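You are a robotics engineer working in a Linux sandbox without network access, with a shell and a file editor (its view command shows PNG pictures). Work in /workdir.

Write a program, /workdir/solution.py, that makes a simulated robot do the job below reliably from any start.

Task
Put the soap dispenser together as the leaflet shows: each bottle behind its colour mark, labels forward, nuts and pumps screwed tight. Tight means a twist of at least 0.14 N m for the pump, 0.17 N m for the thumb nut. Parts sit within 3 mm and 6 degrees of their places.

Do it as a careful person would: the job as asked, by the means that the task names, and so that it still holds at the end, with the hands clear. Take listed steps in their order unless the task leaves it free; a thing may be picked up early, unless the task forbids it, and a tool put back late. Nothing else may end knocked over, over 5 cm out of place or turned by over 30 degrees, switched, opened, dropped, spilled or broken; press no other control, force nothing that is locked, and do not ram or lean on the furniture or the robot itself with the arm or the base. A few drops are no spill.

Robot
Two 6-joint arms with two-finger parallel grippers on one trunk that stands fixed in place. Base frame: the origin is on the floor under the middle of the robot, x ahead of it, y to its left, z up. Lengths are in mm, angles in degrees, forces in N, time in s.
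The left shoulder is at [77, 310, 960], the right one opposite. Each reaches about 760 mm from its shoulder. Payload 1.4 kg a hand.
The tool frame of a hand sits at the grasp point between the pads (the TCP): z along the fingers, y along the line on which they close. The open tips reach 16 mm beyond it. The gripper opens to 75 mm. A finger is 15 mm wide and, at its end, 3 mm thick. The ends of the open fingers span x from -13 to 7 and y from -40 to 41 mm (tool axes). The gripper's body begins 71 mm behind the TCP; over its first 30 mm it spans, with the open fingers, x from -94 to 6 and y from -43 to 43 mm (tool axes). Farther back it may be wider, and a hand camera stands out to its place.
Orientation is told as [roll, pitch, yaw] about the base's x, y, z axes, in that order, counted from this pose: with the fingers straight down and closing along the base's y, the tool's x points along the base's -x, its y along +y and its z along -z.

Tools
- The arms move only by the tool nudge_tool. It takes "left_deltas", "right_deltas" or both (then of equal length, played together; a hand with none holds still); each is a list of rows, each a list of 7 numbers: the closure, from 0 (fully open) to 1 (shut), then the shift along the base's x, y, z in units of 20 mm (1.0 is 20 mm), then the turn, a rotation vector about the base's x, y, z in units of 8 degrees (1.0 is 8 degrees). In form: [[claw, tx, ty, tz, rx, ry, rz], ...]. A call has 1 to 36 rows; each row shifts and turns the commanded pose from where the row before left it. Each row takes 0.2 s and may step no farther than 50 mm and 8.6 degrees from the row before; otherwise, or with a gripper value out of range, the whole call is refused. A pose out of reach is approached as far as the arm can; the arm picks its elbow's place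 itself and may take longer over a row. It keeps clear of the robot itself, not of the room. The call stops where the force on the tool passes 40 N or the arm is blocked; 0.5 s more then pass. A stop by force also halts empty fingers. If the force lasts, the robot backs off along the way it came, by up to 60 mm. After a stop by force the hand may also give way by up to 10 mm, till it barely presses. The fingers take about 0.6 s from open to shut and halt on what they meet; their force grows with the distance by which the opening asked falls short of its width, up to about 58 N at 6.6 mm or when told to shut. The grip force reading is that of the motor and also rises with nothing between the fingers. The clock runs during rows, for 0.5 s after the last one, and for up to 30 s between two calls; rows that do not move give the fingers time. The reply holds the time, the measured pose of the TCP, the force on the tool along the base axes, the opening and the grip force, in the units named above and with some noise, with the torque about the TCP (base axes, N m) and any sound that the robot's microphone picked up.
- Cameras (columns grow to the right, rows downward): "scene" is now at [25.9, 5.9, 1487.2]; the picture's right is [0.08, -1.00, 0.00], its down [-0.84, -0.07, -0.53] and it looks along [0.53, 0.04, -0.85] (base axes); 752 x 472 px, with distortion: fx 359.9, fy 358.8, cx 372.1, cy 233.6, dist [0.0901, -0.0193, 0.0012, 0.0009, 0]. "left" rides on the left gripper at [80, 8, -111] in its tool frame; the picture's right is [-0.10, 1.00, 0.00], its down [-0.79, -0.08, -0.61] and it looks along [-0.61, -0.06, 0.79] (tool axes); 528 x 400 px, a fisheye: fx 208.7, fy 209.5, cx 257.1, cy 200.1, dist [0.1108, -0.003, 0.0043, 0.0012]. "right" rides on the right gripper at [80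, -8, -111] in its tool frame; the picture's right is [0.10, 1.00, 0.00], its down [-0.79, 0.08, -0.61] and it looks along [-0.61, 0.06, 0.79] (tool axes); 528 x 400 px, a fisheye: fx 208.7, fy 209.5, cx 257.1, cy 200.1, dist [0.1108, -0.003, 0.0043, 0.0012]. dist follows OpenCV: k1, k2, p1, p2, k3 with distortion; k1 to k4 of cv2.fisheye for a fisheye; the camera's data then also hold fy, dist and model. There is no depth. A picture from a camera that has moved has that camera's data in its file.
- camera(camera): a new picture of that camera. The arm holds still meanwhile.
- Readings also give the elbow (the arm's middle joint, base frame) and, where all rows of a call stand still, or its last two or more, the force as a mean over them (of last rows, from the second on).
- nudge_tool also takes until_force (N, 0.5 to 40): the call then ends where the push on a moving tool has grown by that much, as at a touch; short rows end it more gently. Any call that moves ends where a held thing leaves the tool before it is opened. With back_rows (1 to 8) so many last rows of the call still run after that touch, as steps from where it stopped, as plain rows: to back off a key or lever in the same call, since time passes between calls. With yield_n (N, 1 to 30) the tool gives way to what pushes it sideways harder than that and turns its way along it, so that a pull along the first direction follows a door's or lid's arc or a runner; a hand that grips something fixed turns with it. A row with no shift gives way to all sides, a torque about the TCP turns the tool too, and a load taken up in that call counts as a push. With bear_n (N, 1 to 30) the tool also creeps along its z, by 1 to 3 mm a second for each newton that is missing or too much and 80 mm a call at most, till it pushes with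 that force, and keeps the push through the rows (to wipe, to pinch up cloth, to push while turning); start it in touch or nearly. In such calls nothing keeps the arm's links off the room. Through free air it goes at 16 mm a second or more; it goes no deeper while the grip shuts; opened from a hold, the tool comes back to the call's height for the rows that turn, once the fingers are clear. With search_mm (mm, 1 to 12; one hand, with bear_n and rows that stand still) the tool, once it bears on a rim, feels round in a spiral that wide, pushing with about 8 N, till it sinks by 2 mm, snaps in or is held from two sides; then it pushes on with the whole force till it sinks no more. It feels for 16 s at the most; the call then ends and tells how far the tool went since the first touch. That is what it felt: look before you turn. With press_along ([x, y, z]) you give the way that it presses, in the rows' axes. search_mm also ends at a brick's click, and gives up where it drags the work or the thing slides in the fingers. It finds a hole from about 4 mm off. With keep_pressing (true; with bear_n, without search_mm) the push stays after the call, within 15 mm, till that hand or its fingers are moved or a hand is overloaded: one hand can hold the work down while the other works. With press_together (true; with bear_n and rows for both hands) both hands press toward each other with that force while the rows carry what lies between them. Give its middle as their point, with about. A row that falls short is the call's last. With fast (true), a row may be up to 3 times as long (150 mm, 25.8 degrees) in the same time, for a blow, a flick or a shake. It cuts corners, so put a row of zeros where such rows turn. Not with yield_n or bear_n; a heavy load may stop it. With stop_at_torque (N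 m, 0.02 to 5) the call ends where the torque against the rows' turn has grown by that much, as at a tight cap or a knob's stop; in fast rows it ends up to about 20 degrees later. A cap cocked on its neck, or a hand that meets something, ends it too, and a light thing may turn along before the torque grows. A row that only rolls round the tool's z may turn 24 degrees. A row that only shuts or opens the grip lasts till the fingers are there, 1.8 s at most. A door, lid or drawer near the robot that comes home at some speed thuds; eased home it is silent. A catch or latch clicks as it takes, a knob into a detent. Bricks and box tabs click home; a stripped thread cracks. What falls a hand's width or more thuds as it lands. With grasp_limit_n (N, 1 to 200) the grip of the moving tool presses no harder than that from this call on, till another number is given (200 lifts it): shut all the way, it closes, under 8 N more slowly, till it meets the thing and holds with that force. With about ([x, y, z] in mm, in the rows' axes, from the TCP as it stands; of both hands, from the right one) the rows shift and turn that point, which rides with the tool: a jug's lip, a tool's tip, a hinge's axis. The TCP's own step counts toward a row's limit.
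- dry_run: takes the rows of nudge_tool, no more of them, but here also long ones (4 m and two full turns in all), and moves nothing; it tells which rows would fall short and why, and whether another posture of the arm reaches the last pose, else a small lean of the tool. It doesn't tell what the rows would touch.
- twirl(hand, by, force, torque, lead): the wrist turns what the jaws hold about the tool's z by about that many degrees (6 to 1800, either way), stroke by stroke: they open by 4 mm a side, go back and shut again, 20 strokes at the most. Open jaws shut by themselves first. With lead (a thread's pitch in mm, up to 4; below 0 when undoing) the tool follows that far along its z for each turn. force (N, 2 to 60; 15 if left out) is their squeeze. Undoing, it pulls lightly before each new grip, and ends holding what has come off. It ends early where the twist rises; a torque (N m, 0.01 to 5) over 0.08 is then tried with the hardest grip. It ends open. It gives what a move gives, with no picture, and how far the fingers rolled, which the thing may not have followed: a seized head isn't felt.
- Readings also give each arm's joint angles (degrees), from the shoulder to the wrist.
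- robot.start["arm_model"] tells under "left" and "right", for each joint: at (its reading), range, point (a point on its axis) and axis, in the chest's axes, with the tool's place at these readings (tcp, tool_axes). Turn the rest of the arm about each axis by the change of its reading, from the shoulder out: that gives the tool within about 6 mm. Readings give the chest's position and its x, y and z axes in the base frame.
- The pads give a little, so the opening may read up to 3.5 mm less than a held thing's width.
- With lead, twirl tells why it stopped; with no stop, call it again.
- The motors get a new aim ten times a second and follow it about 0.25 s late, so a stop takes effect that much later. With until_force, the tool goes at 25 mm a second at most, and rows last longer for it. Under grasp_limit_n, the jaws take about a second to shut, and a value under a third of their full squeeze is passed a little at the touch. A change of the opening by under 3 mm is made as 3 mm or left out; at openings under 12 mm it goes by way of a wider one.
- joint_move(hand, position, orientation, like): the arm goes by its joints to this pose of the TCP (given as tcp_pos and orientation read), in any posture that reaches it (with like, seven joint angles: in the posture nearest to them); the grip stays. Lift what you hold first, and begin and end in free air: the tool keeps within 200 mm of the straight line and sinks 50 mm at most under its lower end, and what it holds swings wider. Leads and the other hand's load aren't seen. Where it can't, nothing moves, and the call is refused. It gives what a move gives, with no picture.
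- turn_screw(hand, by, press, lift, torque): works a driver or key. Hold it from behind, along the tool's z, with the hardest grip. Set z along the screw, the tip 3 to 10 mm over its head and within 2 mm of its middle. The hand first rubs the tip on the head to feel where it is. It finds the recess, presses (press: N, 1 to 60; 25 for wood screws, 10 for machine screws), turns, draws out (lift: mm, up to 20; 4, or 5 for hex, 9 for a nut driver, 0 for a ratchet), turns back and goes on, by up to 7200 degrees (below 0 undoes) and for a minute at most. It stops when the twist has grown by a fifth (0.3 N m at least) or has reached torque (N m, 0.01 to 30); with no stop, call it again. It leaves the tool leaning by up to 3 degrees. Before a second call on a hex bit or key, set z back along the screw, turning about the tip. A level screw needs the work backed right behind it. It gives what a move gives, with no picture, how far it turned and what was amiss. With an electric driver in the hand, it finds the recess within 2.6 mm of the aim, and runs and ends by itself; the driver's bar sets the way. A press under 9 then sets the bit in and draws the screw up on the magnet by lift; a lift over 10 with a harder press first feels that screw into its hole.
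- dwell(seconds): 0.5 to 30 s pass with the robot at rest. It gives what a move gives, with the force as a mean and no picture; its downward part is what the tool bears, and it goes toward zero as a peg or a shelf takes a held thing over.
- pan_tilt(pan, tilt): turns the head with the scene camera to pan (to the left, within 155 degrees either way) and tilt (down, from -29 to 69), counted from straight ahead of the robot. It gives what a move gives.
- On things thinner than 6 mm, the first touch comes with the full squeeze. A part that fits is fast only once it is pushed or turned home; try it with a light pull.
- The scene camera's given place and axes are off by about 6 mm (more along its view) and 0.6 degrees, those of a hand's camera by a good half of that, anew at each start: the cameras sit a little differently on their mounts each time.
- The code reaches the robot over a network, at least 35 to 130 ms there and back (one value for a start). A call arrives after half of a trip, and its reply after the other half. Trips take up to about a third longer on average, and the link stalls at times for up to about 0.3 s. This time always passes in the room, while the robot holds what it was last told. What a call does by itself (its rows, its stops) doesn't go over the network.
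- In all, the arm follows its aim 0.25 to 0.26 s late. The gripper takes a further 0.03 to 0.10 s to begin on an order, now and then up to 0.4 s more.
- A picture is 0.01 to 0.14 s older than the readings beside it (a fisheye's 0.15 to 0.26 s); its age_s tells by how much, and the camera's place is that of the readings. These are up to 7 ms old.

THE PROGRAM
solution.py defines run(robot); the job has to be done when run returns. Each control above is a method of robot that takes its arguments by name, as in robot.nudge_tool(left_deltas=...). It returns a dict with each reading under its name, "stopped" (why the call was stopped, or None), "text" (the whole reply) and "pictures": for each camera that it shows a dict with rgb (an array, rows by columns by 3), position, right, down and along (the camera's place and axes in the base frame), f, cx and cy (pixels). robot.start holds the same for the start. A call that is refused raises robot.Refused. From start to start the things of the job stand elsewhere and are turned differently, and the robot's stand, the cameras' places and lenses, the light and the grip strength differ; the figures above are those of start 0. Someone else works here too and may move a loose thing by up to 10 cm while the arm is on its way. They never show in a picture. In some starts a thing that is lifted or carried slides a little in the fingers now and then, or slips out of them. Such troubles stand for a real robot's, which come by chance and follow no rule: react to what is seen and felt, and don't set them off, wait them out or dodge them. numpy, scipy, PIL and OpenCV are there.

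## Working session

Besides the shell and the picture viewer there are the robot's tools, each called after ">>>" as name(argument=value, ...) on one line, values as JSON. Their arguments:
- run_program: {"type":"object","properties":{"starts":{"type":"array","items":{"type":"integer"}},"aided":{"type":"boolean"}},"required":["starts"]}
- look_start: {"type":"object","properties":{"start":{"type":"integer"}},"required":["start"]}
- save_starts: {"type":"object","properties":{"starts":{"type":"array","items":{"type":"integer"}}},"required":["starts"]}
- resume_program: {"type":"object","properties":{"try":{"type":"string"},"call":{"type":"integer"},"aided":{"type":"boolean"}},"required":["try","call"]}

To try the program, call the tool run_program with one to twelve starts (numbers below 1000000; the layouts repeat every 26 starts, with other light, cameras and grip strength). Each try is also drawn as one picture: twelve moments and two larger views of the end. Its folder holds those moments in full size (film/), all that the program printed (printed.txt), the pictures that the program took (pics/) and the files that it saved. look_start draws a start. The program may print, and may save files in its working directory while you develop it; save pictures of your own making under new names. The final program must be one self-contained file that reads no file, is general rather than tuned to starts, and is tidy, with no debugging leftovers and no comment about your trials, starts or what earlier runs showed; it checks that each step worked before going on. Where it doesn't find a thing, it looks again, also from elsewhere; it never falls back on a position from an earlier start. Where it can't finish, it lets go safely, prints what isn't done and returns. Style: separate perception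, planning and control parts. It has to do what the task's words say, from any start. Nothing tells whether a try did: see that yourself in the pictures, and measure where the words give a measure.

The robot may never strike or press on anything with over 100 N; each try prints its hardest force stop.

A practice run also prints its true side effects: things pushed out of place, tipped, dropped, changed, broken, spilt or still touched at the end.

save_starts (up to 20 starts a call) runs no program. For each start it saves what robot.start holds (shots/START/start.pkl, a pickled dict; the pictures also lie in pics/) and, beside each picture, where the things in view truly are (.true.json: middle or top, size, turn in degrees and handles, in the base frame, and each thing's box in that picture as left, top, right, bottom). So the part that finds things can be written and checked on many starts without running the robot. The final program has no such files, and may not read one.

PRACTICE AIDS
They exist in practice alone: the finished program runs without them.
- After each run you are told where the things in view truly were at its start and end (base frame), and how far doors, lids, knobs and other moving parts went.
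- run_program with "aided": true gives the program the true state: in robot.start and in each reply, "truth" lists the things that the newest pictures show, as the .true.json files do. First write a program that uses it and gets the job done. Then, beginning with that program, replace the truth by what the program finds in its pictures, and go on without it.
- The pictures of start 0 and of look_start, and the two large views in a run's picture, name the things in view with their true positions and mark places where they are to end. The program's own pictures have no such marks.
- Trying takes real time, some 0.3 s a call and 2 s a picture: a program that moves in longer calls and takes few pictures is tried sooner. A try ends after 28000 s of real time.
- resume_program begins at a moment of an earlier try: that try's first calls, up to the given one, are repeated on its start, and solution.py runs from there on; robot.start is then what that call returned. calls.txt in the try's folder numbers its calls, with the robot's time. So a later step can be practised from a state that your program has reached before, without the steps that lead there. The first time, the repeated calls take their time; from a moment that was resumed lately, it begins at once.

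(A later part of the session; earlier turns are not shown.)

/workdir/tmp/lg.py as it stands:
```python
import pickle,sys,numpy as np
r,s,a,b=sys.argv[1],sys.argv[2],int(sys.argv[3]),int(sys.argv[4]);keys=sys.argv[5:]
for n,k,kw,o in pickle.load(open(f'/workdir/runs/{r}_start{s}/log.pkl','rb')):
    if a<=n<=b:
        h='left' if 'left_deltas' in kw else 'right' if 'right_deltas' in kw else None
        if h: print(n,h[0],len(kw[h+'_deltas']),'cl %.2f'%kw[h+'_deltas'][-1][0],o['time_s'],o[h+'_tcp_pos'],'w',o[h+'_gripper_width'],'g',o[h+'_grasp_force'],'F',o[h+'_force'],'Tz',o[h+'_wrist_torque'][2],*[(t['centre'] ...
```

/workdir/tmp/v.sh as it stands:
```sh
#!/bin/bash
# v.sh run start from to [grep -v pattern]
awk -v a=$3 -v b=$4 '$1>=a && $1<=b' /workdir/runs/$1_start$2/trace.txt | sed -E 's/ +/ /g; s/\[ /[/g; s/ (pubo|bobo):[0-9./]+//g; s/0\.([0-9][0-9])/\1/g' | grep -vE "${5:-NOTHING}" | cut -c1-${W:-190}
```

>>> run_program(starts=[102,103,104,105,106,107,108,109,110,111,112,113], aided=true)

```text
start 102: the program ran to its end; ended at 1864 s after 863 calls; force stops 0; side effects: none; picture: runs/042_start102/film.png
truly, at the start (base frame, mm): dispenser holder middle [495.0, 57.0, 798.0], turned 98.0 degrees; shampoo refill bottle middle [602.0, 280.0, 806.0], turned -93.0 degrees; conditioner refill bottle middle [562.0, 351.0, 806.0], turned -116.0 degrees; body wash refill bottle middle [497.0, 285.0, 806.0], turned -93.0 degrees; lock plate middle [471.0, -169.0, 763.0], turned -1.0 degrees; drip pan middle [423.0, 377.0, 757.0], turned 89.0 degrees; pump middle [617.0, -167.0, 813.0], turned -91.0 degrees; pump middle [615.0, -237.0, 813.0], turned -91.0 degrees; pump middle [614.0, -307.0, 813.0], turned -91.0 degrees; thumb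 nut middle [405.0, -277.0, 756.0], turned -91.0 degrees; thumb nut middle [470.0, -289.0, 756.0], turned 155.0 degrees; note block middle [358.0, 585.0, 780.0], turned -86.0 degrees; bottle board middle [500.0, 340.0, 744.0], turned -93.0 degrees; steel cup middle [358.0, 680.0, 777.0], turned -90.0 degrees; green caddy middle [535.0, 630.0, 772.0], turned -90.0 degrees
truly, at the end (base frame, mm): dispenser holder middle [408.0, 89.0, 798.0], turned 99.0 degrees; shampoo refill bottle middle [394.0, 31.0, 809.0], turned 97.0 degrees; conditioner refill bottle middle [386.0, 86.0, 809.0], turned 97.0 degrees; body wash refill bottle middle [377.0, 141.0, 809.0], turned 97.0 degrees; lock plate middle [387.0, 85.0, 845.0], turned 99.0 degrees; drip pan middle [441.0, 94.0, 760.0], turned -81.0 degrees; pump middle [383.0, 142.0, 842.0], turned 96.0 degrees; pump middle [391.0, 87.0, 842.0], turned 99.0 degrees; pump middle [400.0, 31.0, 842.0], turned 96.0 degrees; thumb nut middle [369.0, 193.0, 854.0], turned 27.0 degrees; thumb nut middle [402.0, -21.0, 854.0], turned -133.0 degrees; note block middle [358.0, 585.0, 780.0], turned -86.0 degrees; steel cup middle [358.0, 680.0, 777.0], turned -90.0 degrees; green caddy middle [535.0, 630.0, 772.0], turned -90.0 degrees; bottle board middle [500.0, 340.0, 744.0], turned -93.0 degrees
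The dispenser is put together.

start 103: the program ran to its end; ended at 2017 s after 928 calls; force stops 0; side effects: none; picture: runs/042_start103/film.png
truly, at the start (base frame, mm): dispenser holder middle [392.0, 163.0, 798.0], turned 29.0 degrees; shampoo refill bottle middle [492.0, 377.0, 806.0], turned -97.0 degrees; conditioner refill bottle middle [464.0, 470.0, 806.0], turned 176.0 degrees; body wash refill bottle middle [384.0, 408.0, 806.0], turned 63.0 degrees; lock plate middle [375.0, -58.0, 763.0], turned -3.0 degrees; drip pan middle [294.0, 516.0, 757.0], turned -83.0 degrees; pump middle [521.0, -61.0, 813.0], turned -93.0 degrees; pump middle [517.0, -131.0, 813.0], turned -93.0 degrees; pump middle [514.0, -201.0, 813.0], turned -93.0 degrees; thumb nut middle [306.0, -165.0, 756.0], turned -93.0 degrees; thumb nut middle [386.0, -169.0, 756.0], turned -93.0 degrees; bottle board middle [394.0, 444.0, 744.0], turned -97.0 degrees; pump board middle [408.0, -125.0, 780.0], turned -93.0 degrees
truly, at the end (base frame, mm): dispenser holder middle [336.0, 99.0, 798.0], turned 6.0 degrees; shampoo refill bottle middle [278.0, 115.0, 809.0], turned 4.0 degrees; conditioner refill bottle middle [333.0, 121.0, 809.0], turned 4.0 degrees; body wash refill bottle middle [389.0, 127.0, 809.0], turned 4.0 degrees; lock plate middle [333.0, 120.0, 845.0], turned 6.0 degrees; drip pan middle [340.0, 66.0, 760.0], turned -174.0 degrees; pump middle [334.0, 115.0, 842.0], turned 8.0 degrees; pump middle [390.0, 121.0, 842.0], turned 5.0 degrees; pump middle [279.0, 109.0, 842.0], turned 9.0 degrees; thumb nut middle [226.0, 109.0, 854.0], turned 178.0 degrees; thumb nut middle [441.0, 132.0, 854.0], turned -73.0 degrees; note block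 middle [258.0, 685.0, 780.0], turned -86.0 degrees; steel cup middle [258.0, 780.0, 777.0], turned -90.0 degrees; bottle board middle [394.0, 444.0, 744.0], turned -97.0 degrees; green caddy middle [435.0, 730.0, 772.0], turned -90.0 degrees
Could not put the drip pan in: the left arm was stopped: stopped in row 10 (left hand): the held thing left the tool; the commanded pose is now the measured one.
The dispenser is put together.

start 104: the program ran to its end; ended at 1961 s after 886 calls; force stops 0; side effects: none; picture: runs/042_start104/film.png
truly, at the start (base frame, mm): dispenser holder middle [467.0, 77.0, 798.0], turned -64.0 degrees; shampoo refill bottle middle [546.0, 324.0, 806.0], turned -30.0 degrees; conditioner refill bottle middle [487.0, 420.0, 806.0], turned -119.0 degrees; body wash refill bottle middle [456.0, 303.0, 806.0], turned -143.0 degrees; lock plate middle [414.0, -154.0, 763.0], turned 6.0 degrees; drip pan middle [357.0, 403.0, 757.0], turned -83.0 degrees; pump middle [558.0, -134.0, 813.0], turned -84.0 degrees; pump middle [565.0, -204.0, 813.0], turned -84.0 degrees; pump middle [572.0, -274.0, 813.0], turned -84.0 degrees; thumb nut middle [373.0, -269.0, 756.0], turned -166.0 degrees; thumb nut middle [473.0, -277.0, 756.0], turned -61.0 degrees; bottle board middle [449.0, 390.0, 744.0], turned -83.0 degrees; pump board middle [456.0, -215.0, 780.0], turned -84.0 degrees
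truly, at the end (base frame, mm): dispenser holder middle [366.0, 74.0, 798.0], turned -77.0 degrees; shampoo refill bottle middle [374.0, 134.0, 809.0], turned -78.0 degrees; conditioner refill bottle middle [387.0, 79.0, 809.0], turned -78.0 degrees; body wash refill bottle middle [400.0, 25.0, 809.0], turned -78.0 degrees; lock plate middle [387.0, 78.0, 845.0], turned 103.0 degrees; drip pan middle [333.0, 65.0, 760.0], turned -77.0 degrees; pump middle [382.0, 78.0, 842.0], turned -74.0 degrees; pump middle [369.0, 132.0, 842.0], turned -75.0 degrees; pump middle [395.0, 24.0, 842.0], turned -78.0 degrees; thumb nut middle [412.0, -26.0, 854.0], turned -55.0 degrees; thumb nut middle [362.0, 184.0, 854.0], turned -8.0 degrees; note block middle [308.0, 585.0, 780.0], turned -86.0 degrees; steel cup middle [308.0, 680.0, 777.0], turned -90.0 degrees; green caddy middle [485.0, 630.0, 772.0], turned -90.0 degrees; bottle board middle [449.0, 390.0, 744.0], turned -83.0 degrees
Could not put the drip pan in: the pan is not where it was.
The dispenser is put together.

start 105: the program ran to its end; ended at 465 s after 161 calls; force stops 0; side effects: none; picture: runs/042_start105/film.png
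truly, at the start (base frame, mm): dispenser holder middle [429.0, 134.0, 798.0], turned -12.0 degrees; shampoo refill bottle middle [555.0, 401.0, 806.0], turned -81.0 degrees; conditioner refill bottle middle [479.0, 502.0, 806.0], turned -75.0 degrees; body wash refill bottle middle [444.0, 401.0, 806.0], turned -31.0 degrees; lock plate middle [413.0, -109.0, 763.0], turned 1.0 degrees; drip pan middle [351.0, 350.0, 757.0], turned 112.0 degrees; pump middle [559.0, -101.0, 813.0], turned -89.0 degrees; pump middle [560.0, -171.0, 813.0], turned -89.0 degrees; pump middle [561.0, -241.0, 813.0], turned -89.0 degrees; thumb nut middle [351.0, -220.0, 756.0], turned -89.0 degrees; thumb nut middle [480.0, -223.0, 756.0], turned 111.0 degrees; note block middle [308.0, 635.0, 780.0], turned -86.0 degrees; bottle board middle [443.0, 439.0, 744.0], turned -81.0 degrees; steel cup middle [308.0, 730.0, 777.0], turned -90.0 degrees; green caddy middle [485.0, 680.0, 772.0], turned -90.0 degrees; pump board middle [450.0, -173.0, 780.0], turned -89.0 degrees
truly, at the end (base frame, mm): dispenser holder middle [370.0, 80.0, 798.0], turned -78.0 degrees; shampoo refill bottle middle [494.0, 517.0, 773.0], turned 74.0 degrees; conditioner refill bottle middle [391.0, 85.0, 809.0], turned -78.0 degrees; body wash refill bottle middle [403.0, 30.0, 809.0], turned -78.0 degrees; lock plate middle [413.0, -109.0, 763.0], turned 1.0 degrees; drip pan middle [351.0, 350.0, 757.0], turned 112.0 degrees; pump middle [559.0, -101.0, 813.0], turned -89.0 degrees; pump middle [560.0, -171.0, 813.0], turned -89.0 degrees; pump middle [561.0, -241.0, 813.0], turned -89.0 degrees; thumb nut middle [351.0, -220.0, 756.0], turned -89.0 degrees; thumb nut middle [480.0, -223.0, 756.0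], turned 111.0 degrees; note block middle [308.0, 635.0, 780.0], turned -86.0 degrees; steel cup middle [308.0, 730.0, 777.0], turned -90.0 degrees; bottle board middle [443.0, 439.0, 744.0], turned -81.0 degrees; green caddy middle [485.0, 680.0, 772.0], turned -90.0 degrees
Could not put the orange bottle in: the left arm was stopped: stopped in row 8 (left hand): the held thing left the tool; the commanded pose is now the measured one.
Could not put the orange bottle in: there is no clear way for the left arm.
Could not put the orange bottle in: a finger met something on its way down to the orange bottle.
Could not put the orange bottle in: the orange bottle is not where it was.
Could not put the orange bottle in: there is no clear way for the left arm.
Not done: put the orange bottle in; put the lock plate on; screw the first nut on; screw the second nut on; screw the first pump on; screw the second pump on; screw the third pump on; put the drip pan in; check the dispenser

start 106: the program ran to its end; ended at 2122 s after 920 calls; force stops 0; side effects: none; picture: runs/042_start106/film.png
truly, at the start (base frame, mm): dispenser holder middle [488.0, 132.0, 798.0], turned -49.0 degrees; shampoo refill bottle middle [555.0, 378.0, 806.0], turned -90.0 degrees; conditioner refill bottle middle [510.0, 488.0, 806.0], turned -90.0 degrees; body wash refill bottle middle [450.0, 378.0, 806.0], turned -90.0 degrees; lock plate middle [403.0, -86.0, 763.0], turned 2.0 degrees; drip pan middle [341.0, 449.0, 757.0], turned -52.0 degrees; pump middle [549.0, -77.0, 813.0], turned -88.0 degrees; pump middle [551.0, -147.0, 813.0], turned -88.0 degrees; pump middle [553.0, -217.0, 813.0], turned -88.0 degrees; thumb nut middle [342.0, -198.0, 756.0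], turned -88.0 degrees; thumb nut middle [448.0, -180.0, 756.0], turned -81.0 degrees; note block middle [308.0, 635.0, 780.0], turned -86.0 degrees; bottle board middle [450.0, 433.0, 744.0], turned -90.0 degrees; steel cup middle [308.0, 730.0, 777.0], turned -90.0 degrees; green caddy middle [485.0, 680.0, 772.0], turned -90.0 degrees; pump board middle [441.0, -150.0, 780.0], turned -88.0 degrees
truly, at the end (base frame, mm): dispenser holder middle [390.0, 58.0, 798.0], turned -1.0 degrees; shampoo refill bottle middle [335.0, 81.0, 809.0], turned -3.0 degrees; conditioner refill bottle middle [391.0, 80.0, 809.0], turned -3.0 degrees; body wash refill bottle middle [447.0, 79.0, 809.0], turned -3.0 degrees; lock plate middle [390.0, 79.0, 845.0], turned -1.0 degrees; drip pan middle [391.0, 24.0, 760.0], turned -1.0 degrees; pump middle [335.0, 76.0, 842.0], turned -5.0 degrees; pump middle [391.0, 74.0, 842.0], turned -4.0 degrees; pump middle [447.0, 73.0, 842.0], turned 0.0 degrees; thumb nut middle [283.0, 82.0, 854.0], turned -48.0 degrees; thumb nut middle [499.0, 78.0, 854.0], turned -40.0 degrees; note block middle [308.0, 635.0, 780.0], turned -86.0 degrees; steel cup middle [308.0, 730.0, 777.0], turned -90.0 degrees; bottle board middle [450.0, 433.0, 744.0], turned -90.0 degrees; green caddy middle [485.0, 680.0, 772.0], turned -90.0 degrees
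Could not screw the second nut on: the right arm was stopped: stopped in row 5 (right hand): the held thing left the tool; the commanded pose is now the measured one.
The dispenser is put together.

start 107: the program ran to its end; ended at 1975 s after 860 calls; force stops 0; side effects: none; picture: runs/042_start107/film.png
truly, at the start (base frame, mm): dispenser holder middle [370.0, 115.0, 798.0], turned 10.0 degrees; shampoo refill bottle middle [492.0, 391.0, 806.0], turned -98.0 degrees; conditioner refill bottle middle [463.0, 507.0, 806.0], turned -98.0 degrees; body wash refill bottle middle [388.0, 406.0, 806.0], turned -98.0 degrees; lock plate middle [375.0, -52.0, 763.0], turned -6.0 degrees; drip pan middle [302.0, 558.0, 757.0], turned -25.0 degrees; pump middle [520.0, -62.0, 813.0], turned -96.0 degrees; pump middle [513.0, -131.0, 813.0], turned -96.0 degrees; pump middle [506.0, -201.0, 813.0], turned -96.0 degrees; thumb nut middle [319.0, -176.0, 756.0], turned 133.0 degrees; thumb nut middle [431.0, -182.0, 756.0], turned -138.0 degrees; pump board middle [404.0, -120.0, 780.0], turned -96.0 degrees; bottle board middle [396.0, 461.0, 744.0], turned -98.0 degrees; leaflet middle [696.0, 216.0, 873.0], turned -92.0 degrees
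truly, at the end (base frame, mm): dispenser holder middle [349.0, 86.0, 798.0], turned 4.0 degrees; shampoo refill bottle middle [292.0, 104.0, 809.0], turned 2.0 degrees; conditioner refill bottle middle [348.0, 108.0, 809.0], turned 2.0 degrees; body wash refill bottle middle [403.0, 112.0, 809.0], turned 2.0 degrees; lock plate middle [347.0, 107.0, 845.0], turned 4.0 degrees; drip pan middle [351.0, 52.0, 760.0], turned 4.0 degrees; pump middle [348.0, 102.0, 842.0], turned 2.0 degrees; pump middle [292.0, 98.0, 842.0], turned 3.0 degrees; pump middle [404.0, 106.0, 842.0], turned 4.0 degrees; thumb nut middle [455.0, 115.0, 854.0], turned 128.0 degrees; thumb nut middle [240.0, 100.0, 854.0], turned 142.0 degrees; note block middle [258.0, 685.0, 780.0], turned -86.0 degrees; steel cup middle [258.0, 780.0, 777.0], turned -90.0 degrees; bottle board middle [396.0, 461.0, 744.0], turned -98.0 degrees; green caddy middle [435.0, 730.0, 772.0], turned -90.0 degrees
Could not put the white bottle in: there is no clear way for the left arm.
The dispenser is put together.

start 108: the program ran to its end; ended at 2051 s after 861 calls; force stops 0; side effects: none; picture: runs/042_start108/film.png
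truly, at the start (base frame, mm): dispenser holder middle [488.0, 77.0, 798.0], turned 103.0 degrees; shampoo refill bottle middle [554.0, 325.0, 806.0], turned -91.0 degrees; conditioner refill bottle middle [512.0, 436.0, 806.0], turned -91.0 degrees; body wash refill bottle middle [449.0, 327.0, 806.0], turned -91.0 degrees; lock plate middle [429.0, -131.0, 763.0], turned -2.0 degrees; drip pan middle [341.0, 308.0, 757.0], turned -125.0 degrees; pump middle [575.0, -131.0, 813.0], turned -92.0 degrees; pump middle [572.0, -201.0, 813.0], turned -92.0 degrees; pump middle [570.0, -271.0, 813.0], turned -92.0 degrees; thumb nut middle [361.0, -239.0, 756.0], turned -92.0 degrees; thumb nut middle [459.0, -224.0, 756.0], turned -137.0 degrees; note block middle [308.0, 585.0, 780.0], turned -86.0 degrees; bottle board middle [451.0, 382.0, 744.0], turned -91.0 degrees; steel cup middle [308.0, 680.0, 777.0], turned -90.0 degrees; pump board middle [463.0, -197.0, 780.0], turned -92.0 degrees; green caddy middle [485.0, 630.0, 772.0], turned -90.0 degrees
truly, at the end (base frame, mm): dispenser holder middle [406.0, 77.0, 798.0], turned 103.0 degrees; shampoo refill bottle middle [397.0, 18.0, 809.0], turned 101.0 degrees; conditioner refill bottle middle [385.0, 72.0, 809.0], turned 101.0 degrees; body wash refill bottle middle [372.0, 127.0, 809.0], turned 101.0 degrees; lock plate middle [385.0, 72.0, 845.0], turned 103.0 degrees; drip pan middle [439.0, 85.0, 760.0], turned 103.0 degrees; pump middle [390.0, 74.0, 842.0], turned 104.0 degrees; pump middle [377.0, 128.0, 842.0], turned 104.0 degrees; pump middle [403.0, 19.0, 842.0], turned 102.0 degrees; thumb nut middle [360.0, 178.0, 854.0], turned -70.0 degrees; thumb nut middle [409.0, -33.0, 854.0], turned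 -112.0 degrees; note block middle [308.0, 585.0, 780.0], turned -86.0 degrees; steel cup middle [308.0, 680.0, 777.0], turned -90.0 degrees; green caddy middle [485.0, 630.0, 772.0], turned -90.0 degrees; bottle board middle [451.0, 382.0, 744.0], turned -91.0 degrees
Could not put the drip pan in: the pan is not where it was.
The dispenser is put together.

start 109: the program ran to its end; ended at 1990 s after 886 calls; force stops 0; side effects: none; picture: runs/042_start109/film.png
truly, at the start (base frame, mm): dispenser holder middle [374.0, 149.0, 798.0], turned 18.0 degrees; shampoo refill bottle middle [505.0, 444.0, 806.0], turned -87.0 degrees; conditioner refill bottle middle [452.0, 530.0, 806.0], turned -151.0 degrees; body wash refill bottle middle [405.0, 422.0, 806.0], turned -152.0 degrees; lock plate middle [355.0, -71.0, 763.0], turned 1.0 degrees; drip pan middle [290.0, 454.0, 757.0], turned 67.0 degrees; pump middle [500.0, -64.0, 813.0], turned -89.0 degrees; pump middle [501.0, -134.0, 813.0], turned -89.0 degrees; pump middle [502.0, -204.0, 813.0], turned -89.0 degrees; thumb nut middle [293.0, -182.0, 756.0], turned -89.0 degrees; thumb nut middle [393.0, -190.0, 756.0], turned 67.0 degrees; note block middle [258.0, 685.0, 780.0], turned -86.0 degrees; bottle board middle [397.0, 493.0, 744.0], turned -87.0 degrees; steel cup middle [258.0, 780.0, 777.0], turned -90.0 degrees; green caddy middle [435.0, 730.0, 772.0], turned -90.0 degrees; pump board middle [392.0, -136.0, 780.0], turned -89.0 degrees
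truly, at the end (base frame, mm): dispenser holder middle [339.0, 104.0, 798.0], turned 7.0 degrees; shampoo refill bottle middle [281.0, 120.0, 809.0], turned 5.0 degrees; conditioner refill bottle middle [337.0, 126.0, 809.0], turned 5.0 degrees; body wash refill bottle middle [392.0, 132.0, 809.0], turned 5.0 degrees; lock plate middle [336.0, 126.0, 845.0], turned 6.0 degrees; drip pan middle [342.0, 70.0, 760.0], turned 7.0 degrees; pump middle [282.0, 114.0, 842.0], turned 5.0 degrees; pump middle [337.0, 120.0, 842.0], turned 5.0 degrees; pump middle [393.0, 127.0, 842.0], turned 9.0 degrees; thumb nut middle [229.0, 114.0, 854.0], turned -109.0 degrees; thumb nut middle [444.0, 138.0, 854.0], turned 51.0 degrees; note block middle [258.0, 685.0, 780.0], turned -86.0 degrees; steel cup middle [258.0, 780.0, 777.0], turned -90.0 degrees; bottle board middle [397.0, 493.0, 744.0], turned -87.0 degrees; green caddy middle [435.0, 730.0, 772.0], turned -90.0 degrees
Could not screw the first nut on: the first nut is not where it was.
The dispenser is put together.

start 110: the program ran to its end; ended at 1994 s after 900 calls; force stops 0; side effects: none; picture: runs/042_start110/film.png
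truly, at the start (base frame, mm): dispenser holder middle [444.0, 137.0, 798.0], turned 175.0 degrees; shampoo refill bottle middle [487.0, 295.0, 806.0], turned -91.0 degrees; conditioner refill bottle middle [445.0, 406.0, 806.0], turned -91.0 degrees; body wash refill bottle middle [382.0, 297.0, 806.0], turned -91.0 degrees; lock plate middle [362.0, -69.0, 763.0], turned 5.0 degrees; drip pan middle [293.0, 418.0, 757.0], turned -89.0 degrees; pump middle [507.0, -53.0, 813.0], turned -85.0 degrees; pump middle [513.0, -122.0, 813.0], turned -85.0 degrees; pump middle [518.0, -192.0, 813.0], turned -85.0 degrees; thumb nut middle [344.0, -194.0, 756.0], turned -162.0 degrees; thumb nut middle [387.0, -178.0, 756.0], turned -85.0 degrees; pump board middle [404.0, -131.0, 780.0], turned -85.0 degrees; bottle board middle [383.0, 352.0, 744.0], turned -91.0 degrees
truly, at the end (base frame, mm): dispenser holder middle [375.0, 126.0, 798.0], turned 174.0 degrees; shampoo refill bottle middle [429.0, 99.0, 809.0], turned 173.0 degrees; conditioner refill bottle middle [373.0, 105.0, 809.0], turned 173.0 degrees; body wash refill bottle middle [317.0, 110.0, 809.0], turned 173.0 degrees; lock plate middle [374.0, 104.0, 845.0], turned -5.0 degrees; drip pan middle [378.0, 160.0, 760.0], turned -5.0 degrees; pump middle [373.0, 110.0, 842.0], turned 175.0 degrees; pump middle [318.0, 115.0, 842.0], turned 171.0 degrees; pump middle [429.0, 105.0, 842.0], turned 176.0 degrees; thumb nut middle [480.0, 94.0, 854.0], turned -132.0 degrees; thumb nut middle [265.0, 115.0, 854.0], turned -86.0 degrees; note block middle [258.0, 585.0, 780.0], turned -86.0 degrees; steel cup middle [258.0, 680.0, 777.0], turned -90.0 degrees; green caddy middle [435.0, 630.0, 772.0],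 turned -90.0 degrees; bottle board middle [383.0, 352.0, 744.0], turned -91.0 degrees
The dispenser is put together.

start 111: the program ran to its end; ended at 1478 s after 558 calls; force stops 1, the hardest at 68 N; side effects: none; picture: runs/042_start111/film.png
truly, at the start (base frame, mm): dispenser holder middle [399.0, 183.0, 798.0], turned -159.0 degrees; shampoo refill bottle middle [497.0, 408.0, 806.0], turned -85.0 degrees; conditioner refill bottle middle [437.0, 484.0, 806.0], turned 108.0 degrees; body wash refill bottle middle [392.0, 399.0, 806.0], turned -85.0 degrees; lock plate middle [369.0, -52.0, 763.0], turned -3.0 degrees; drip pan middle [358.0, 559.0, 757.0], turned 10.0 degrees; pump middle [514.0, -56.0, 813.0], turned -93.0 degrees; pump middle [510.0, -126.0, 813.0], turned -93.0 degrees; pump middle [506.0, -195.0, 813.0], turned -93.0 degrees; thumb nut middle [298.0, -158.0, 756.0], turned -93.0 degrees; thumb nut middle [383.0, -145.0, 756.0], turned -27.0 degrees; bottle board middle [388.0, 454.0, 744.0], turned -85.0 degrees; pump board middle [401.0, -119.0, 780.0], turned -93.0 degrees; leaflet middle [728.0, 236.0, 873.0], turned -92.0 degrees
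truly, at the end (base frame, mm): dispenser holder middle [348.0, 119.0, 798.0], turned -174.0 degrees; shampoo refill bottle middle [406.0, 103.0, 809.0], turned -174.0 degrees; conditioner refill bottle middle [350.0, 97.0, 809.0], turned -174.0 degrees; body wash refill bottle middle [295.0, 91.0, 809.0], turned -174.0 degrees; lock plate middle [349.0, 98.0, 845.0], turned 6.0 degrees; drip pan middle [358.0, 559.0, 757.0], turned 10.0 degrees; pump middle [514.0, -56.0, 813.0], turned -93.0 degrees; pump middle [510.0, -126.0, 813.0], turned -93.0 degrees; pump middle [506.0, -195.0, 813.0], turned -93.0 degrees; thumb nut middle [457.0, 109.0, 854.0], turned -90.0 degrees; thumb nut middle [243.0, 86.0, 854.0], turned -79.0 degrees; note block middle [258.0, 685.0, 780.0], turned -86.0 degrees; steel cup middle [258.0, 780.0, 777.0], turned -90.0 degrees; bottle board middle [388.0, 454.0, 744.0], turned -85.0 degrees; green caddy middle [435.0, 730.0, 772.0], turned -90.0 degrees
Could not put the lock plate on: the left arm was stopped: stopped in row 7 (left hand): the held thing left the tool; the commanded pose is now the measured one.
Could not screw the second nut on: the left arm was stopped: stopped in row 4 (left hand): the force on the tool passed its limit at 68 N (the readings are from after the stop); the commanded pose is now the measured one.
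Could not screw the second nut on: the left arm was stopped: stopped in row 12 (left hand): the held thing left the tool; the commanded pose is now the measured one.
Could not screw the second nut on: the left arm was stopped: stopped in row 10 (left hand): the held thing left the tool; the commanded pose is now the measured one.
Could not screw the second nut on: the left arm was stopped: stopped in row 9 (left hand): the held thing left the tool; the commanded pose is now the measured one.
Could not screw the second nut on: the left arm was stopped: stopped in row 6 (left hand): the held thing left the tool; the commanded pose is now the measured one.
Not done: screw the second nut on; screw the first pump on; screw the second pump on; screw the third pump on; put the drip pan in; check the dispenser

start 112: the program ran to its end; ended at 2773 s after 1146 calls; force stops 0; side effects: none; picture: runs/042_start112/film.png
truly, at the start (base frame, mm): dispenser holder middle [490.0, 79.0, 798.0], turned -13.0 degrees; shampoo refill bottle middle [545.0, 291.0, 806.0], turned -3.0 degrees; conditioner refill bottle middle [488.0, 394.0, 806.0], turned -78.0 degrees; body wash refill bottle middle [452.0, 274.0, 806.0], turned -78.0 degrees; lock plate middle [419.0, -104.0, 763.0], turned -2.0 degrees; drip pan middle [344.0, 379.0, 757.0], turned 132.0 degrees; pump middle [565.0, -105.0, 813.0], turned -92.0 degrees; pump middle [562.0, -175.0, 813.0], turned -92.0 degrees; pump middle [559.0, -245.0, 813.0], turned -92.0 degrees; thumb nut middle [363.0, -223.0, 756.0], turned -72.0 degrees; thumb nut middle [478.0, -217.0, 756.0], turned 134.0 degrees; note block middle [308.0, 535.0, 780.0], turned -86.0 degrees; steel cup middle [308.0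, 630.0, 777.0], turned -90.0 degrees; pump board middle [453.0, -171.0, 780.0], turned -92.0 degrees; bottle board middle [441.0, 328.0, 744.0], turned -78.0 degrees; green caddy middle [485.0, 580.0, 772.0], turned -90.0 degrees
truly, at the end (base frame, mm): dispenser holder middle [385.0, 52.0, 798.0], turned 13.0 degrees; shampoo refill bottle middle [325.0, 61.0, 809.0], turned 11.0 degrees; conditioner refill bottle middle [380.0, 73.0, 809.0], turned 11.0 degrees; body wash refill bottle middle [434.0, 86.0, 809.0], turned 11.0 degrees; lock plate middle [380.0, 74.0, 845.0], turned 13.0 degrees; drip pan middle [393.0, 20.0, 760.0], turned -167.0 degrees; pump middle [381.0, 68.0, 842.0], turned 11.0 degrees; pump middle [326.0, 55.0, 842.0], turned 11.0 degrees; pump middle [435.0, 81.0, 842.0], turned 12.0 degrees; thumb nut middle [485.0, 98.0, 854.0], turned -16.0 degrees; thumb nut middle [275.0, 49.0, 854.0], turned 19.0 degrees; note block middle [308.0, 535.0, 780.0], turned -86.0 degrees; steel cup middle [308.0, 630.0, 777.0], turned -90.0 degrees; green caddy middle [485.0, 580.0, 772.0], turned -90.0 degrees; bottle board middle [440.0, 328.0, 744.0], turned -78.0 degrees
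Could not put the green bottle in: the left arm was stopped: stopped in row 19 (left hand): the held thing left the tool; the commanded pose is now the measured one.
Could not put the green bottle in: something holds the right hand back.
Could not screw the first nut on: the right arm was stopped: stopped in row 5 (right hand): the held thing left the tool; the commanded pose is now the measured one.
Could not screw the first nut on: a finger met something on its way down to the first nut.
Could not screw the first nut on: something holds the right hand back.
The dispenser is put together.

start 113: the program ran to its end; ended at 1749 s after 821 calls; force stops 0; side effects: none; picture: runs/042_start113/film.png
truly, at the start (base frame, mm): dispenser holder middle [343.0, 160.0, 798.0], turned 177.0 degrees; shampoo refill bottle middle [479.0, 389.0, 806.0], turned -98.0 degrees; conditioner refill bottle middle [435.0, 489.0, 806.0], turned 127.0 degrees; body wash refill bottle middle [375.0, 403.0, 806.0], turned -98.0 degrees; lock plate middle [374.0, 26.0, 763.0], turned -1.0 degrees; drip pan middle [315.0, 485.0, 757.0], turned 82.0 degrees; pump middle [520.0, 28.0, 813.0], turned -91.0 degrees; pump middle [518.0, -42.0, 813.0], turned -91.0 degrees; pump middle [517.0, -112.0, 813.0], turned -91.0 degrees; thumb nut middle [327.0, -101.0, 756.0], turned -139.0 degrees; thumb nut middle [403.0, -83.0, 756.0], turned -100.0 degrees; bottle board middle [382.0, 458.0, 744.0], turned -98.0 degrees; pump board middle [409.0, -40.0, 780.0], turned -91.0 degrees; leaflet middle [689.0, 158.0, 873.0], turned -91.0 degrees
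truly, at the end (base frame, mm): dispenser holder middle [343.0, 160.0, 798.0], turned 177.0 degrees; shampoo refill bottle middle [398.0, 135.0, 809.0], turned 175.0 degrees; conditioner refill bottle middle [342.0, 138.0, 809.0], turned 175.0 degrees; body wash refill bottle middle [286.0, 142.0, 809.0], turned 175.0 degrees; lock plate middle [341.0, 138.0, 845.0], turned -3.0 degrees; drip pan middle [346.0, 194.0, 760.0], turned -3.0 degrees; pump middle [342.0, 144.0, 842.0], turned 180.0 degrees; pump middle [287.0, 147.0, 842.0], turned 177.0 degrees; pump middle [399.0, 141.0, 842.0], turned 173.0 degrees; thumb nut middle [450.0, 132.0, 854.0], turned 134.0 degrees; thumb nut middle [234.0, 145.0, 854.0], turned -137.0 degrees; note block middle [258.0, 685.0, 780.0], turned -86.0 degrees; steel cup middle [258.0, 780.0, 777.0], turned -90.0 degrees; bottle board middle [382.0, 458.0, 744.0], turned -98.0 degrees; green caddy middle [435.0, 730.0, 772.0], turned -90.0 degrees
The dispenser is put together.
```

```bash
cd /workdir; grep -n "TROUBLE\|STOP\|==" runs/042_start111/trace.txt | sed -E 's/ +/ /g' | cut -c1-170
```

```text
1: 0 0 == find the parts
30: 13 73 == done find the parts T(399.0 183.0 798 y-159 t0) err(2.8 0.3 0.0 y0 l0) | holder T(399.0 183.0 798 y-159 t0) err(2.8 0.3 0.0 y0 l0)
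31: 13 73 == stand the holder within reach
52: 28 104 == done stand the holder within reach T(351.0 114.0 798 y-172 t0) err(2.1 0.2 0.0 y0 l0) | holder T(351.0 114.0 798 y-172 t0) err(2.1 0.2 0.0 y0 l0)
53: 28 104 == put the green bottle in
90: 53 152 == done put the green bottle in T(56.7 22.3 69 y0 t0) err(-0.9 -0.5 0.0 y-1 l0) | holder T(351.0 114.0 798 y-172 t0) err(2.2 0.2 0.0 y0 l0)
91: 53 152 == put the white bottle in
163: 109 290 == done put the white bottle in T(0.1 22.2 69 y-1 t0) err(-0.3 -0.2 -0.0 y-0 l0) | holder T(351.0 114.0 798 y-172 t0) err(2.4 0.8 0.0 y0 l0)
164: 109 290 == put the orange bottle in
201: 133 337 == done put the orange bottle in T(-55.3 22.9 69 y0 t0) err(-0.5 -0.4 0.0 y0 l0) | holder T(351.0 114.0 798 y-172 t0) err(2.3 0.3 0.0 y0 l0)
202: 133 337 == put the lock plate on
224: 148 369 STOP nudge_tool stopped in row 7 (left hand): the held thing left the tool; the commanded pose is now the measured one
226: 148 369 TROUBLE in travel the left arm was stopped: stopped in row 7 (left hand): the held thing left the tool; the commanded pose is now the measured one
278: 192 501 == done put the lock plate on T(0.9 21.1 105 y-180 t0) err(-0.4 0.9 0.0 y-0 l0) | holder T(351.0 114.0 798 y-172 t0) err(2.1 0.4 0.0 y0 l0)
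279: 192 501 == screw the first nut on
374: 321 798 == done screw the first nut on T(-108.0 22.2 114 y77 t0) err(0.0 -0.5 0.5 y-0 l0) | holder T(351.0 114.0 798 y-172 t0) err(2.0 -0.5 0.0 y0 l0)
375: 321 798 == screw the second nut on
468: 444 1108 STOP nudge_tool stopped in row 4 (left hand): the force on the tool passed its limit at 68 N (the readings are from after the stop); the commanded pose is n
469: 444 1108 TROUBLE in _stroke the left arm was stopped: stopped in row 4 (left hand): the force on the tool passed its limit at 68 N (the readings are from after the s
503: 472 1196 STOP nudge_tool stopped in row 12 (left hand): the held thing left the tool; the commanded pose is now the measured one
504: 472 1196 TROUBLE in travel the left arm was stopped: stopped in row 12 (left hand): the held thing left the tool; the commanded pose is now the measured one
536: 499 1284 STOP nudge_tool stopped in row 10 (left hand): the held thing left the tool; the commanded pose is now the measured one
537: 499 1284 TROUBLE in travel the left arm was stopped: stopped in row 10 (left hand): the held thing left the tool; the commanded pose is now the measured one
569: 526 1376 STOP nudge_tool stopped in row 9 (left hand): the held thing left the tool; the commanded pose is now the measured one
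570: 526 1376 TROUBLE in travel the left arm was stopped: stopped in row 9 (left hand): the held thing left the tool; the commanded pose is now the measured one
601: 553 1464 STOP nudge_tool stopped in row 6 (left hand): the held thing left the tool; the commanded pose is now the measured one
602: 553 1464 TROUBLE in lift the left arm was stopped: stopped in row 6 (left hand): the held thing left the tool; the commanded pose is now the measured one
605: 558 1478 == FAILED screw the second nut on T(107.9 21.8 114 y95 t0) err(-0.9 -8.4 44.1 y0 l2) | holder T(348.0 119.0 798 y-174 t0) err(4.3 -4.8 0.0 y2 l0)
```

```bash
cd /workdir; W=170 tmp/v.sh 042 105 100 165 "see |settle"
```

```text
 100 242 travel left
 102 248 travel left
 105 259 find_stray orange bottle 4 rating 66 14s
 105 259 stray orange bottle True None T(-401.7 212.1 33 y152 t90) err(1.1 0.5 0.0 y-39 l90)
 105 259 plan orange bottle left w 47.6 tilt 50.0 at take 40.0 at place 50.0 rating -26.59 cost 3.59 2s
 105 259 take orange bottle
 105 259 grip orange bottle
 106 275 travel left
 106 275 TROUBLE in travel there is no clear way for the left arm
 106 275 clear
 109 287 orange bottle on None T(-401.7 212.1 33 y152 t90) err(1.4 0.8 -0.2 y-39 l90) [0. 2.5 -2.2 0. ]
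 109 287 lose orange bottle
 110 287 travel left
 113 295 travel left
 115 301 travel left
 118 312 find_stray orange bottle 4 rating 0.7 14s
 118 312 stray orange bottle True None T(-401.7 212.1 33 y152 t90) err(1.9 0.1 0.3 y-40 l90)
 118 312 plan orange bottle left w 47.6 tilt 40.0 at take 501 at place 40.0 rating -29.09 cost 4.08 2s
 118 312 take orange bottle
 118 312 grip orange bottle
 119 328 travel left
 121 332 orange bottle on None T(-401.7 212.1 33 y152 t90) err(0.4 1.0 0.7 y-39 l90) [0. 0. -5. 0.]
 121 332 line_up left left 1.8 orange bottle
 123 335 orange bottle on None T(-401.7 212.1 33 y152 t90) err(0.4 0.9 0.6 y-39 l90) [0. 0. -8. 0.]
 125 340 JOINTMOVE
 125 340 slide miss [-0.3 1.6 21.2] [1.5 0.7 0. ] F [1.8 -0.1 12.5]
 127 342 JOINTMOVE
 127 342 TROUBLE in grip a finger met something on its way down to the orange bottle
 127 342 clear
 130 352 orange bottle on None T(-401.7 212.1 33 y152 t90) err(0.7 1.0 0.5 y-39 l90) [0. 2.5 -8. 0. ]
 130 352 lose orange bottle
 131 352 travel left
 134 359 travel left
 136 365 travel left
 139 377 JOINTMOVE
 140 377 find_stray orange bottle 4 rating 0.7 15s
 140 377 stray orange bottle True None T(-401.7 212.1 33 y152 t90) err(1.7 0.9 -2.0 y-39 l89)
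 140 377 plan orange bottle left w 21.6 tilt 50.0 at take 39.27 at place 50.0 rating -29.65 cost 3.58 2s
 140 377 take orange bottle
 140 377 grip orange bottle
 141 394 travel left
 143 398 orange bottle on None T(-401.7 212.1 33 y152 t90) err(2.5 1.4 -0.1 y-39 l90) [0. 0. 0. 0.]
 143 398 line_up left left 1.8 orange bottle
 146 403 orange bottle on None T(-401.7 212.1 33 y152 t90) err(2.5 1.4 -0.0 y-39 l90) [0. 0. 0. 0.]
 146 403 clear
 149 412 orange bottle on None T(-401.7 212.1 33 y152 t90) err(1.8 1.1 0.1 y-39 l90) [0. 2.5 -2.2 0. ]
 149 412 lose orange bottle
 150 412 travel left
 153 420 travel left
 155 426 travel left
 158 436 find_stray orange bottle 4 rating 0.7 15s
 158 436 stray orange bottle True None T(-401.7 212.1 33 y152 t90) err(1.6 0.6 0.0 y-39 l90)
 158 436 plan orange bottle left w 47.6 tilt 60.0 at take 30.0 at place 60.0 rating -25.5 cost 3.57 3s
 158 436 take orange bottle
 158 436 grip orange bottle
 159 452 travel left
 159 452 TROUBLE in travel there is no clear way for the left arm
 159 452 clear
 161 465 == FAILED put the orange bottle in T(-401.7 212.1 33 y152 t90) err(1.6 0.6 0.0 y-39 l90) | holder T(370.0 80.0 798 y-78 t0) err(-4.2 -2.0 0.0 y-0 l0)
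 161 465 END holder T(370.0 80.0 798 y-78 t0) err(-4.2 -2.0 0.0 y-0 l0)
 161 465 END pump board 
 161 465 END bottle board T(-336.0 146.0 4 y-3 t0) err(0.8 0.9 -0.0 y-0 l0)
 161 465 END plate T(193.8 2.8 23 y79 t0) err(-0.7 0.2 0.0 y-0 l0)
 161 465 END pan T(-268.1 37.6 17 y-170 t0) err(0.4 1.5 0.5 y-1 l0)
 161 465 END first pump T(285.0 133.7 73 y-11 t0) err(0.0 -0.6 0.3 y1 l0)
 161 465 END second pump T(353.7 120.1 73 y-11 t0) err(0.2 -0.7 0.3 y3 l0)
 161 465 END third pump T(216.3 147.2 73 y-11 t0) err(0.1 -0.7 0.3 y0 l0)
 161 465 END green bottle T(55.8 21.9 69 y0 t0) err(-0.0 0.9 -0.0 y-0 l0)
 161 465 END white bottle T(-0.5 21.6 69 y0 t0) err(0.1 0.1 -0.0 y-1 l0)
 161 465 END first nut T(289.5 -81.0 16 y-11 t0) err(-1.0 0.0 0.5 y0 l0)
 161 465 END second nut T(319.2 44.6 16 y-171 t0) err(-0.9 -0.1 0.5 y0 l0)
 161 465 END orange bottle T(-401.7 212.1 33 y152 t90) err(1.6 0.6 0.0 y-39 l90)
```

```bash
cd /workdir; W=170 tmp/v.sh 042 111 405 475 "see |settle|line_up"; python3 tmp/lg.py 042 111 425 446 | cut -c1-200
```

```text
 405 1024 stroke left to 0.0 of 245.0 twists [-01, -02, -03] free 07 h 1.96
 408 1027 second nut on holder T(108.3 23.2 116 y111 t0) err(-0.9 -1.2 0.4 y0 l0) 
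 409 1036 shut_on left second nut 32.0
 410 1037 opening 23.8
 413 1047 stroke left to 0.0 of 245.0 twists [01, -04, 0.0] free 07 h 1.26
 416 1050 second nut on holder T(108.3 23.2 116 y-132 t0) err(-0.9 -1.2 -0.2 y0 l0) 
 417 1059 shut_on left second nut 32.0
 418 1060 opening 23.1
 430 1080 stroke left to 0.0 of 245.0 twists [01, 0.0, 0.0, 01, -04, -05, 0.0, -01, 01, 01, 0.0, 0.0] free 07 h 59
 433 1083 second nut on holder T(108.3 23.2 115 y-22 t0) err(-0.9 -1.1 0.1 y0 l0) 
 434 1091 shut_on left second nut 32.0
 435 1093 opening 23.8
 444 1108 STOP nudge_tool stopped in row 4 (left hand): the force on the tool passed its limit at 68 N (the readings are from after the stop); the commanded pose is now t
 444 1108 TROUBLE in _stroke the left arm was stopped: stopped in row 4 (left hand): the force on the tool passed its limit at 68 N (the readings are from after the stop)
 444 1108 clear
 448 1114 JOINTMOVE
 451 1124 second nut on holder T(108.4 21.0 114 y94 t0) err(-1.0 1.1 1.1 y0 l0) 
 451 1124 lose second nut
 452 1124 travel left
 456 1139 travel left
 458 1147 travel left
 460 1151 find_stray second nut 4 rating 78 18s
 460 1151 stray second nut True holder T(108.4 21.0 114 y94 t0) err(0.3 -5.0 1.3 y0 l1)
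 460 1151 plan second nut left w 24.0 tilt 0.0 at take 64 at place 0.0 rating -71 cost 0.0 0s
 460 1151 take second nut
 460 1151 grip second nut
 461 1170 travel left
 463 1178 second nut on holder T(108.4 21.0 114 y94 t0) err(1.9 -6.9 1.7 y0 l1) 
 465 1181 second nut on holder T(108.4 21.0 114 y94 t0) err(1.9 -6.9 1.8 y0 l1) 
 466 1185 slide miss [-0.2 0.2 0.6] [0.2 -0.2 -0.1] F [-0.1 0.7 1.7]
 466 1185 shut_on left second nut 40
 467 1186 opening 23.8
 467 1186 lift left second nut
 471 1191 second nut on left T(102.9 22.4 129 y95 t4) err(-0.9 -6.5 0.4 y-0 l2) grip [-0.3 -0. 21.9 -154.6 -89.2 4.1] 
 471 1191 bring left second nut
 471 1191 travel left
 472 1196 STOP nudge_tool stopped in row 12 (left hand): the held thing left the tool; the commanded pose is now the measured one
 472 1196 TROUBLE in travel the left arm was stopped: stopped in row 12 (left hand): the held thing left the tool; the commanded pose is now the measured one
 472 1196 clear
 472 1196 lose second nut
425 l 5 cl 1.00 1072.8 [240.0, 69.1, 868.7] w 22.4 g 30.1 F [1.2, -1.3, 1.0] Tz 0.07
426 l 5 cl 1.00 1074.3 [239.7, 69.8, 868.8] w 22.4 g 30.7 F [1.2, -2.7, 0.9] Tz 0.06
427 l 5 cl 1.00 1075.9 [239.4, 70.5, 868.9] w 22.4 g 30.4 F [1.2, -3.1, -0.5] Tz 0.08
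428 l 5 cl 1.00 1077.5 [239.8, 71.3, 869.0] w 22.4 g 30.2 F [0.8, -0.3, 0.9] Tz 0.08
429 l 5 cl 1.00 1079.1 [241.8, 72.9, 869.1] w 22.4 g 30.6 F [-0.5, -1.3, 1.0] Tz 0.07
430 l 3 cl 1.00 1080.3 [241.8, 73.0, 869.1] w 22.4 g 30.1 F [0.1, -2.7, 0.7] Tz 0.07
431 l 4 cl 1.00 1081.7 [241.8, 73.1, 869.0] w 22.4 g 30.6 F [-0.2, -1.5, 0.0] Tz 0.05
432 l 3 cl 0.44 1083.1 [241.7, 73.1, 869.0] w 42.5 g 0.0 F [-0.4, 0.4, -0.5] Tz 0.02
434 l 36 cl 0.44 1091.4 [246.0, 71.1, 870.8] w 42.5 g 0.0 F [2.8, -1.6, 1.1] Tz -0.05
435 l 3 cl 1.00 1093.4 [246.0, 71.2, 870.7] w 23.8 g 30.8 F [2.1, -2.5, 0.0] Tz -0.06
436 l 5 cl 1.00 1095.0 [246.4, 71.8, 870.0] w 23.8 g 30.2 F [-3.1, 1.7, 0.3] Tz 0.01
437 l 5 cl 1.00 1096.6 [244.6, 70.4, 869.5] w 23.8 g 30.2 F [-2.3, 2.3, 0.9] Tz 0.09
438 l 5 cl 1.00 1098.2 [244.1, 70.3, 869.1] w 23.8 g 29.7 F [-3.4, 2.0, 0.0] Tz 0.08
439 l 5 cl 1.00 1099.8 [243.3, 70.1, 868.7] w 23.8 g 29.9 F [-2.4, 2.5, 0.3] Tz 0.04
440 l 5 cl 1.00 1101.4 [242.6, 70.1, 868.3] w 23.8 g 29.9 F [-2.7, 3.4, -0.4] Tz 0.03
441 l 5 cl 1.00 1103.0 [241.8, 70.2, 868.3] w 23.8 g 29.6 F [-2.9, 2.8, -0.2] Tz 0.05
442 l 5 cl 1.00 1104.6 [241.2, 70.3, 868.2] w 23.8 g 30.0 F [-2.9, 3.2, -0.4] Tz 0.09
443 l 5 cl 1.00 1106.7 [241.4, 68.8, 868.8] w 22.4 g 27.3 F [2.2, -3.3, 1.7] Tz 0.11
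444 l 5 cl 1.00 1108.0 [239.7, 56.9, 872.7] w 8.5 g 0.0 F [-1.8, 3.1, 0.3] Tz -0.01
445 l 4 cl 1.00 1109.4 [238.4, 56.7, 871.8] w 0.0 g 0.9 F [-1.9, 3.2, -0.2] Tz -0.02
446 l 3 cl 0.79 1110.8 [238.4, 56.5, 871.9] w 16.0 g 0.1 F [-1.1, 1.5, 0.4] Tz -0.03
```

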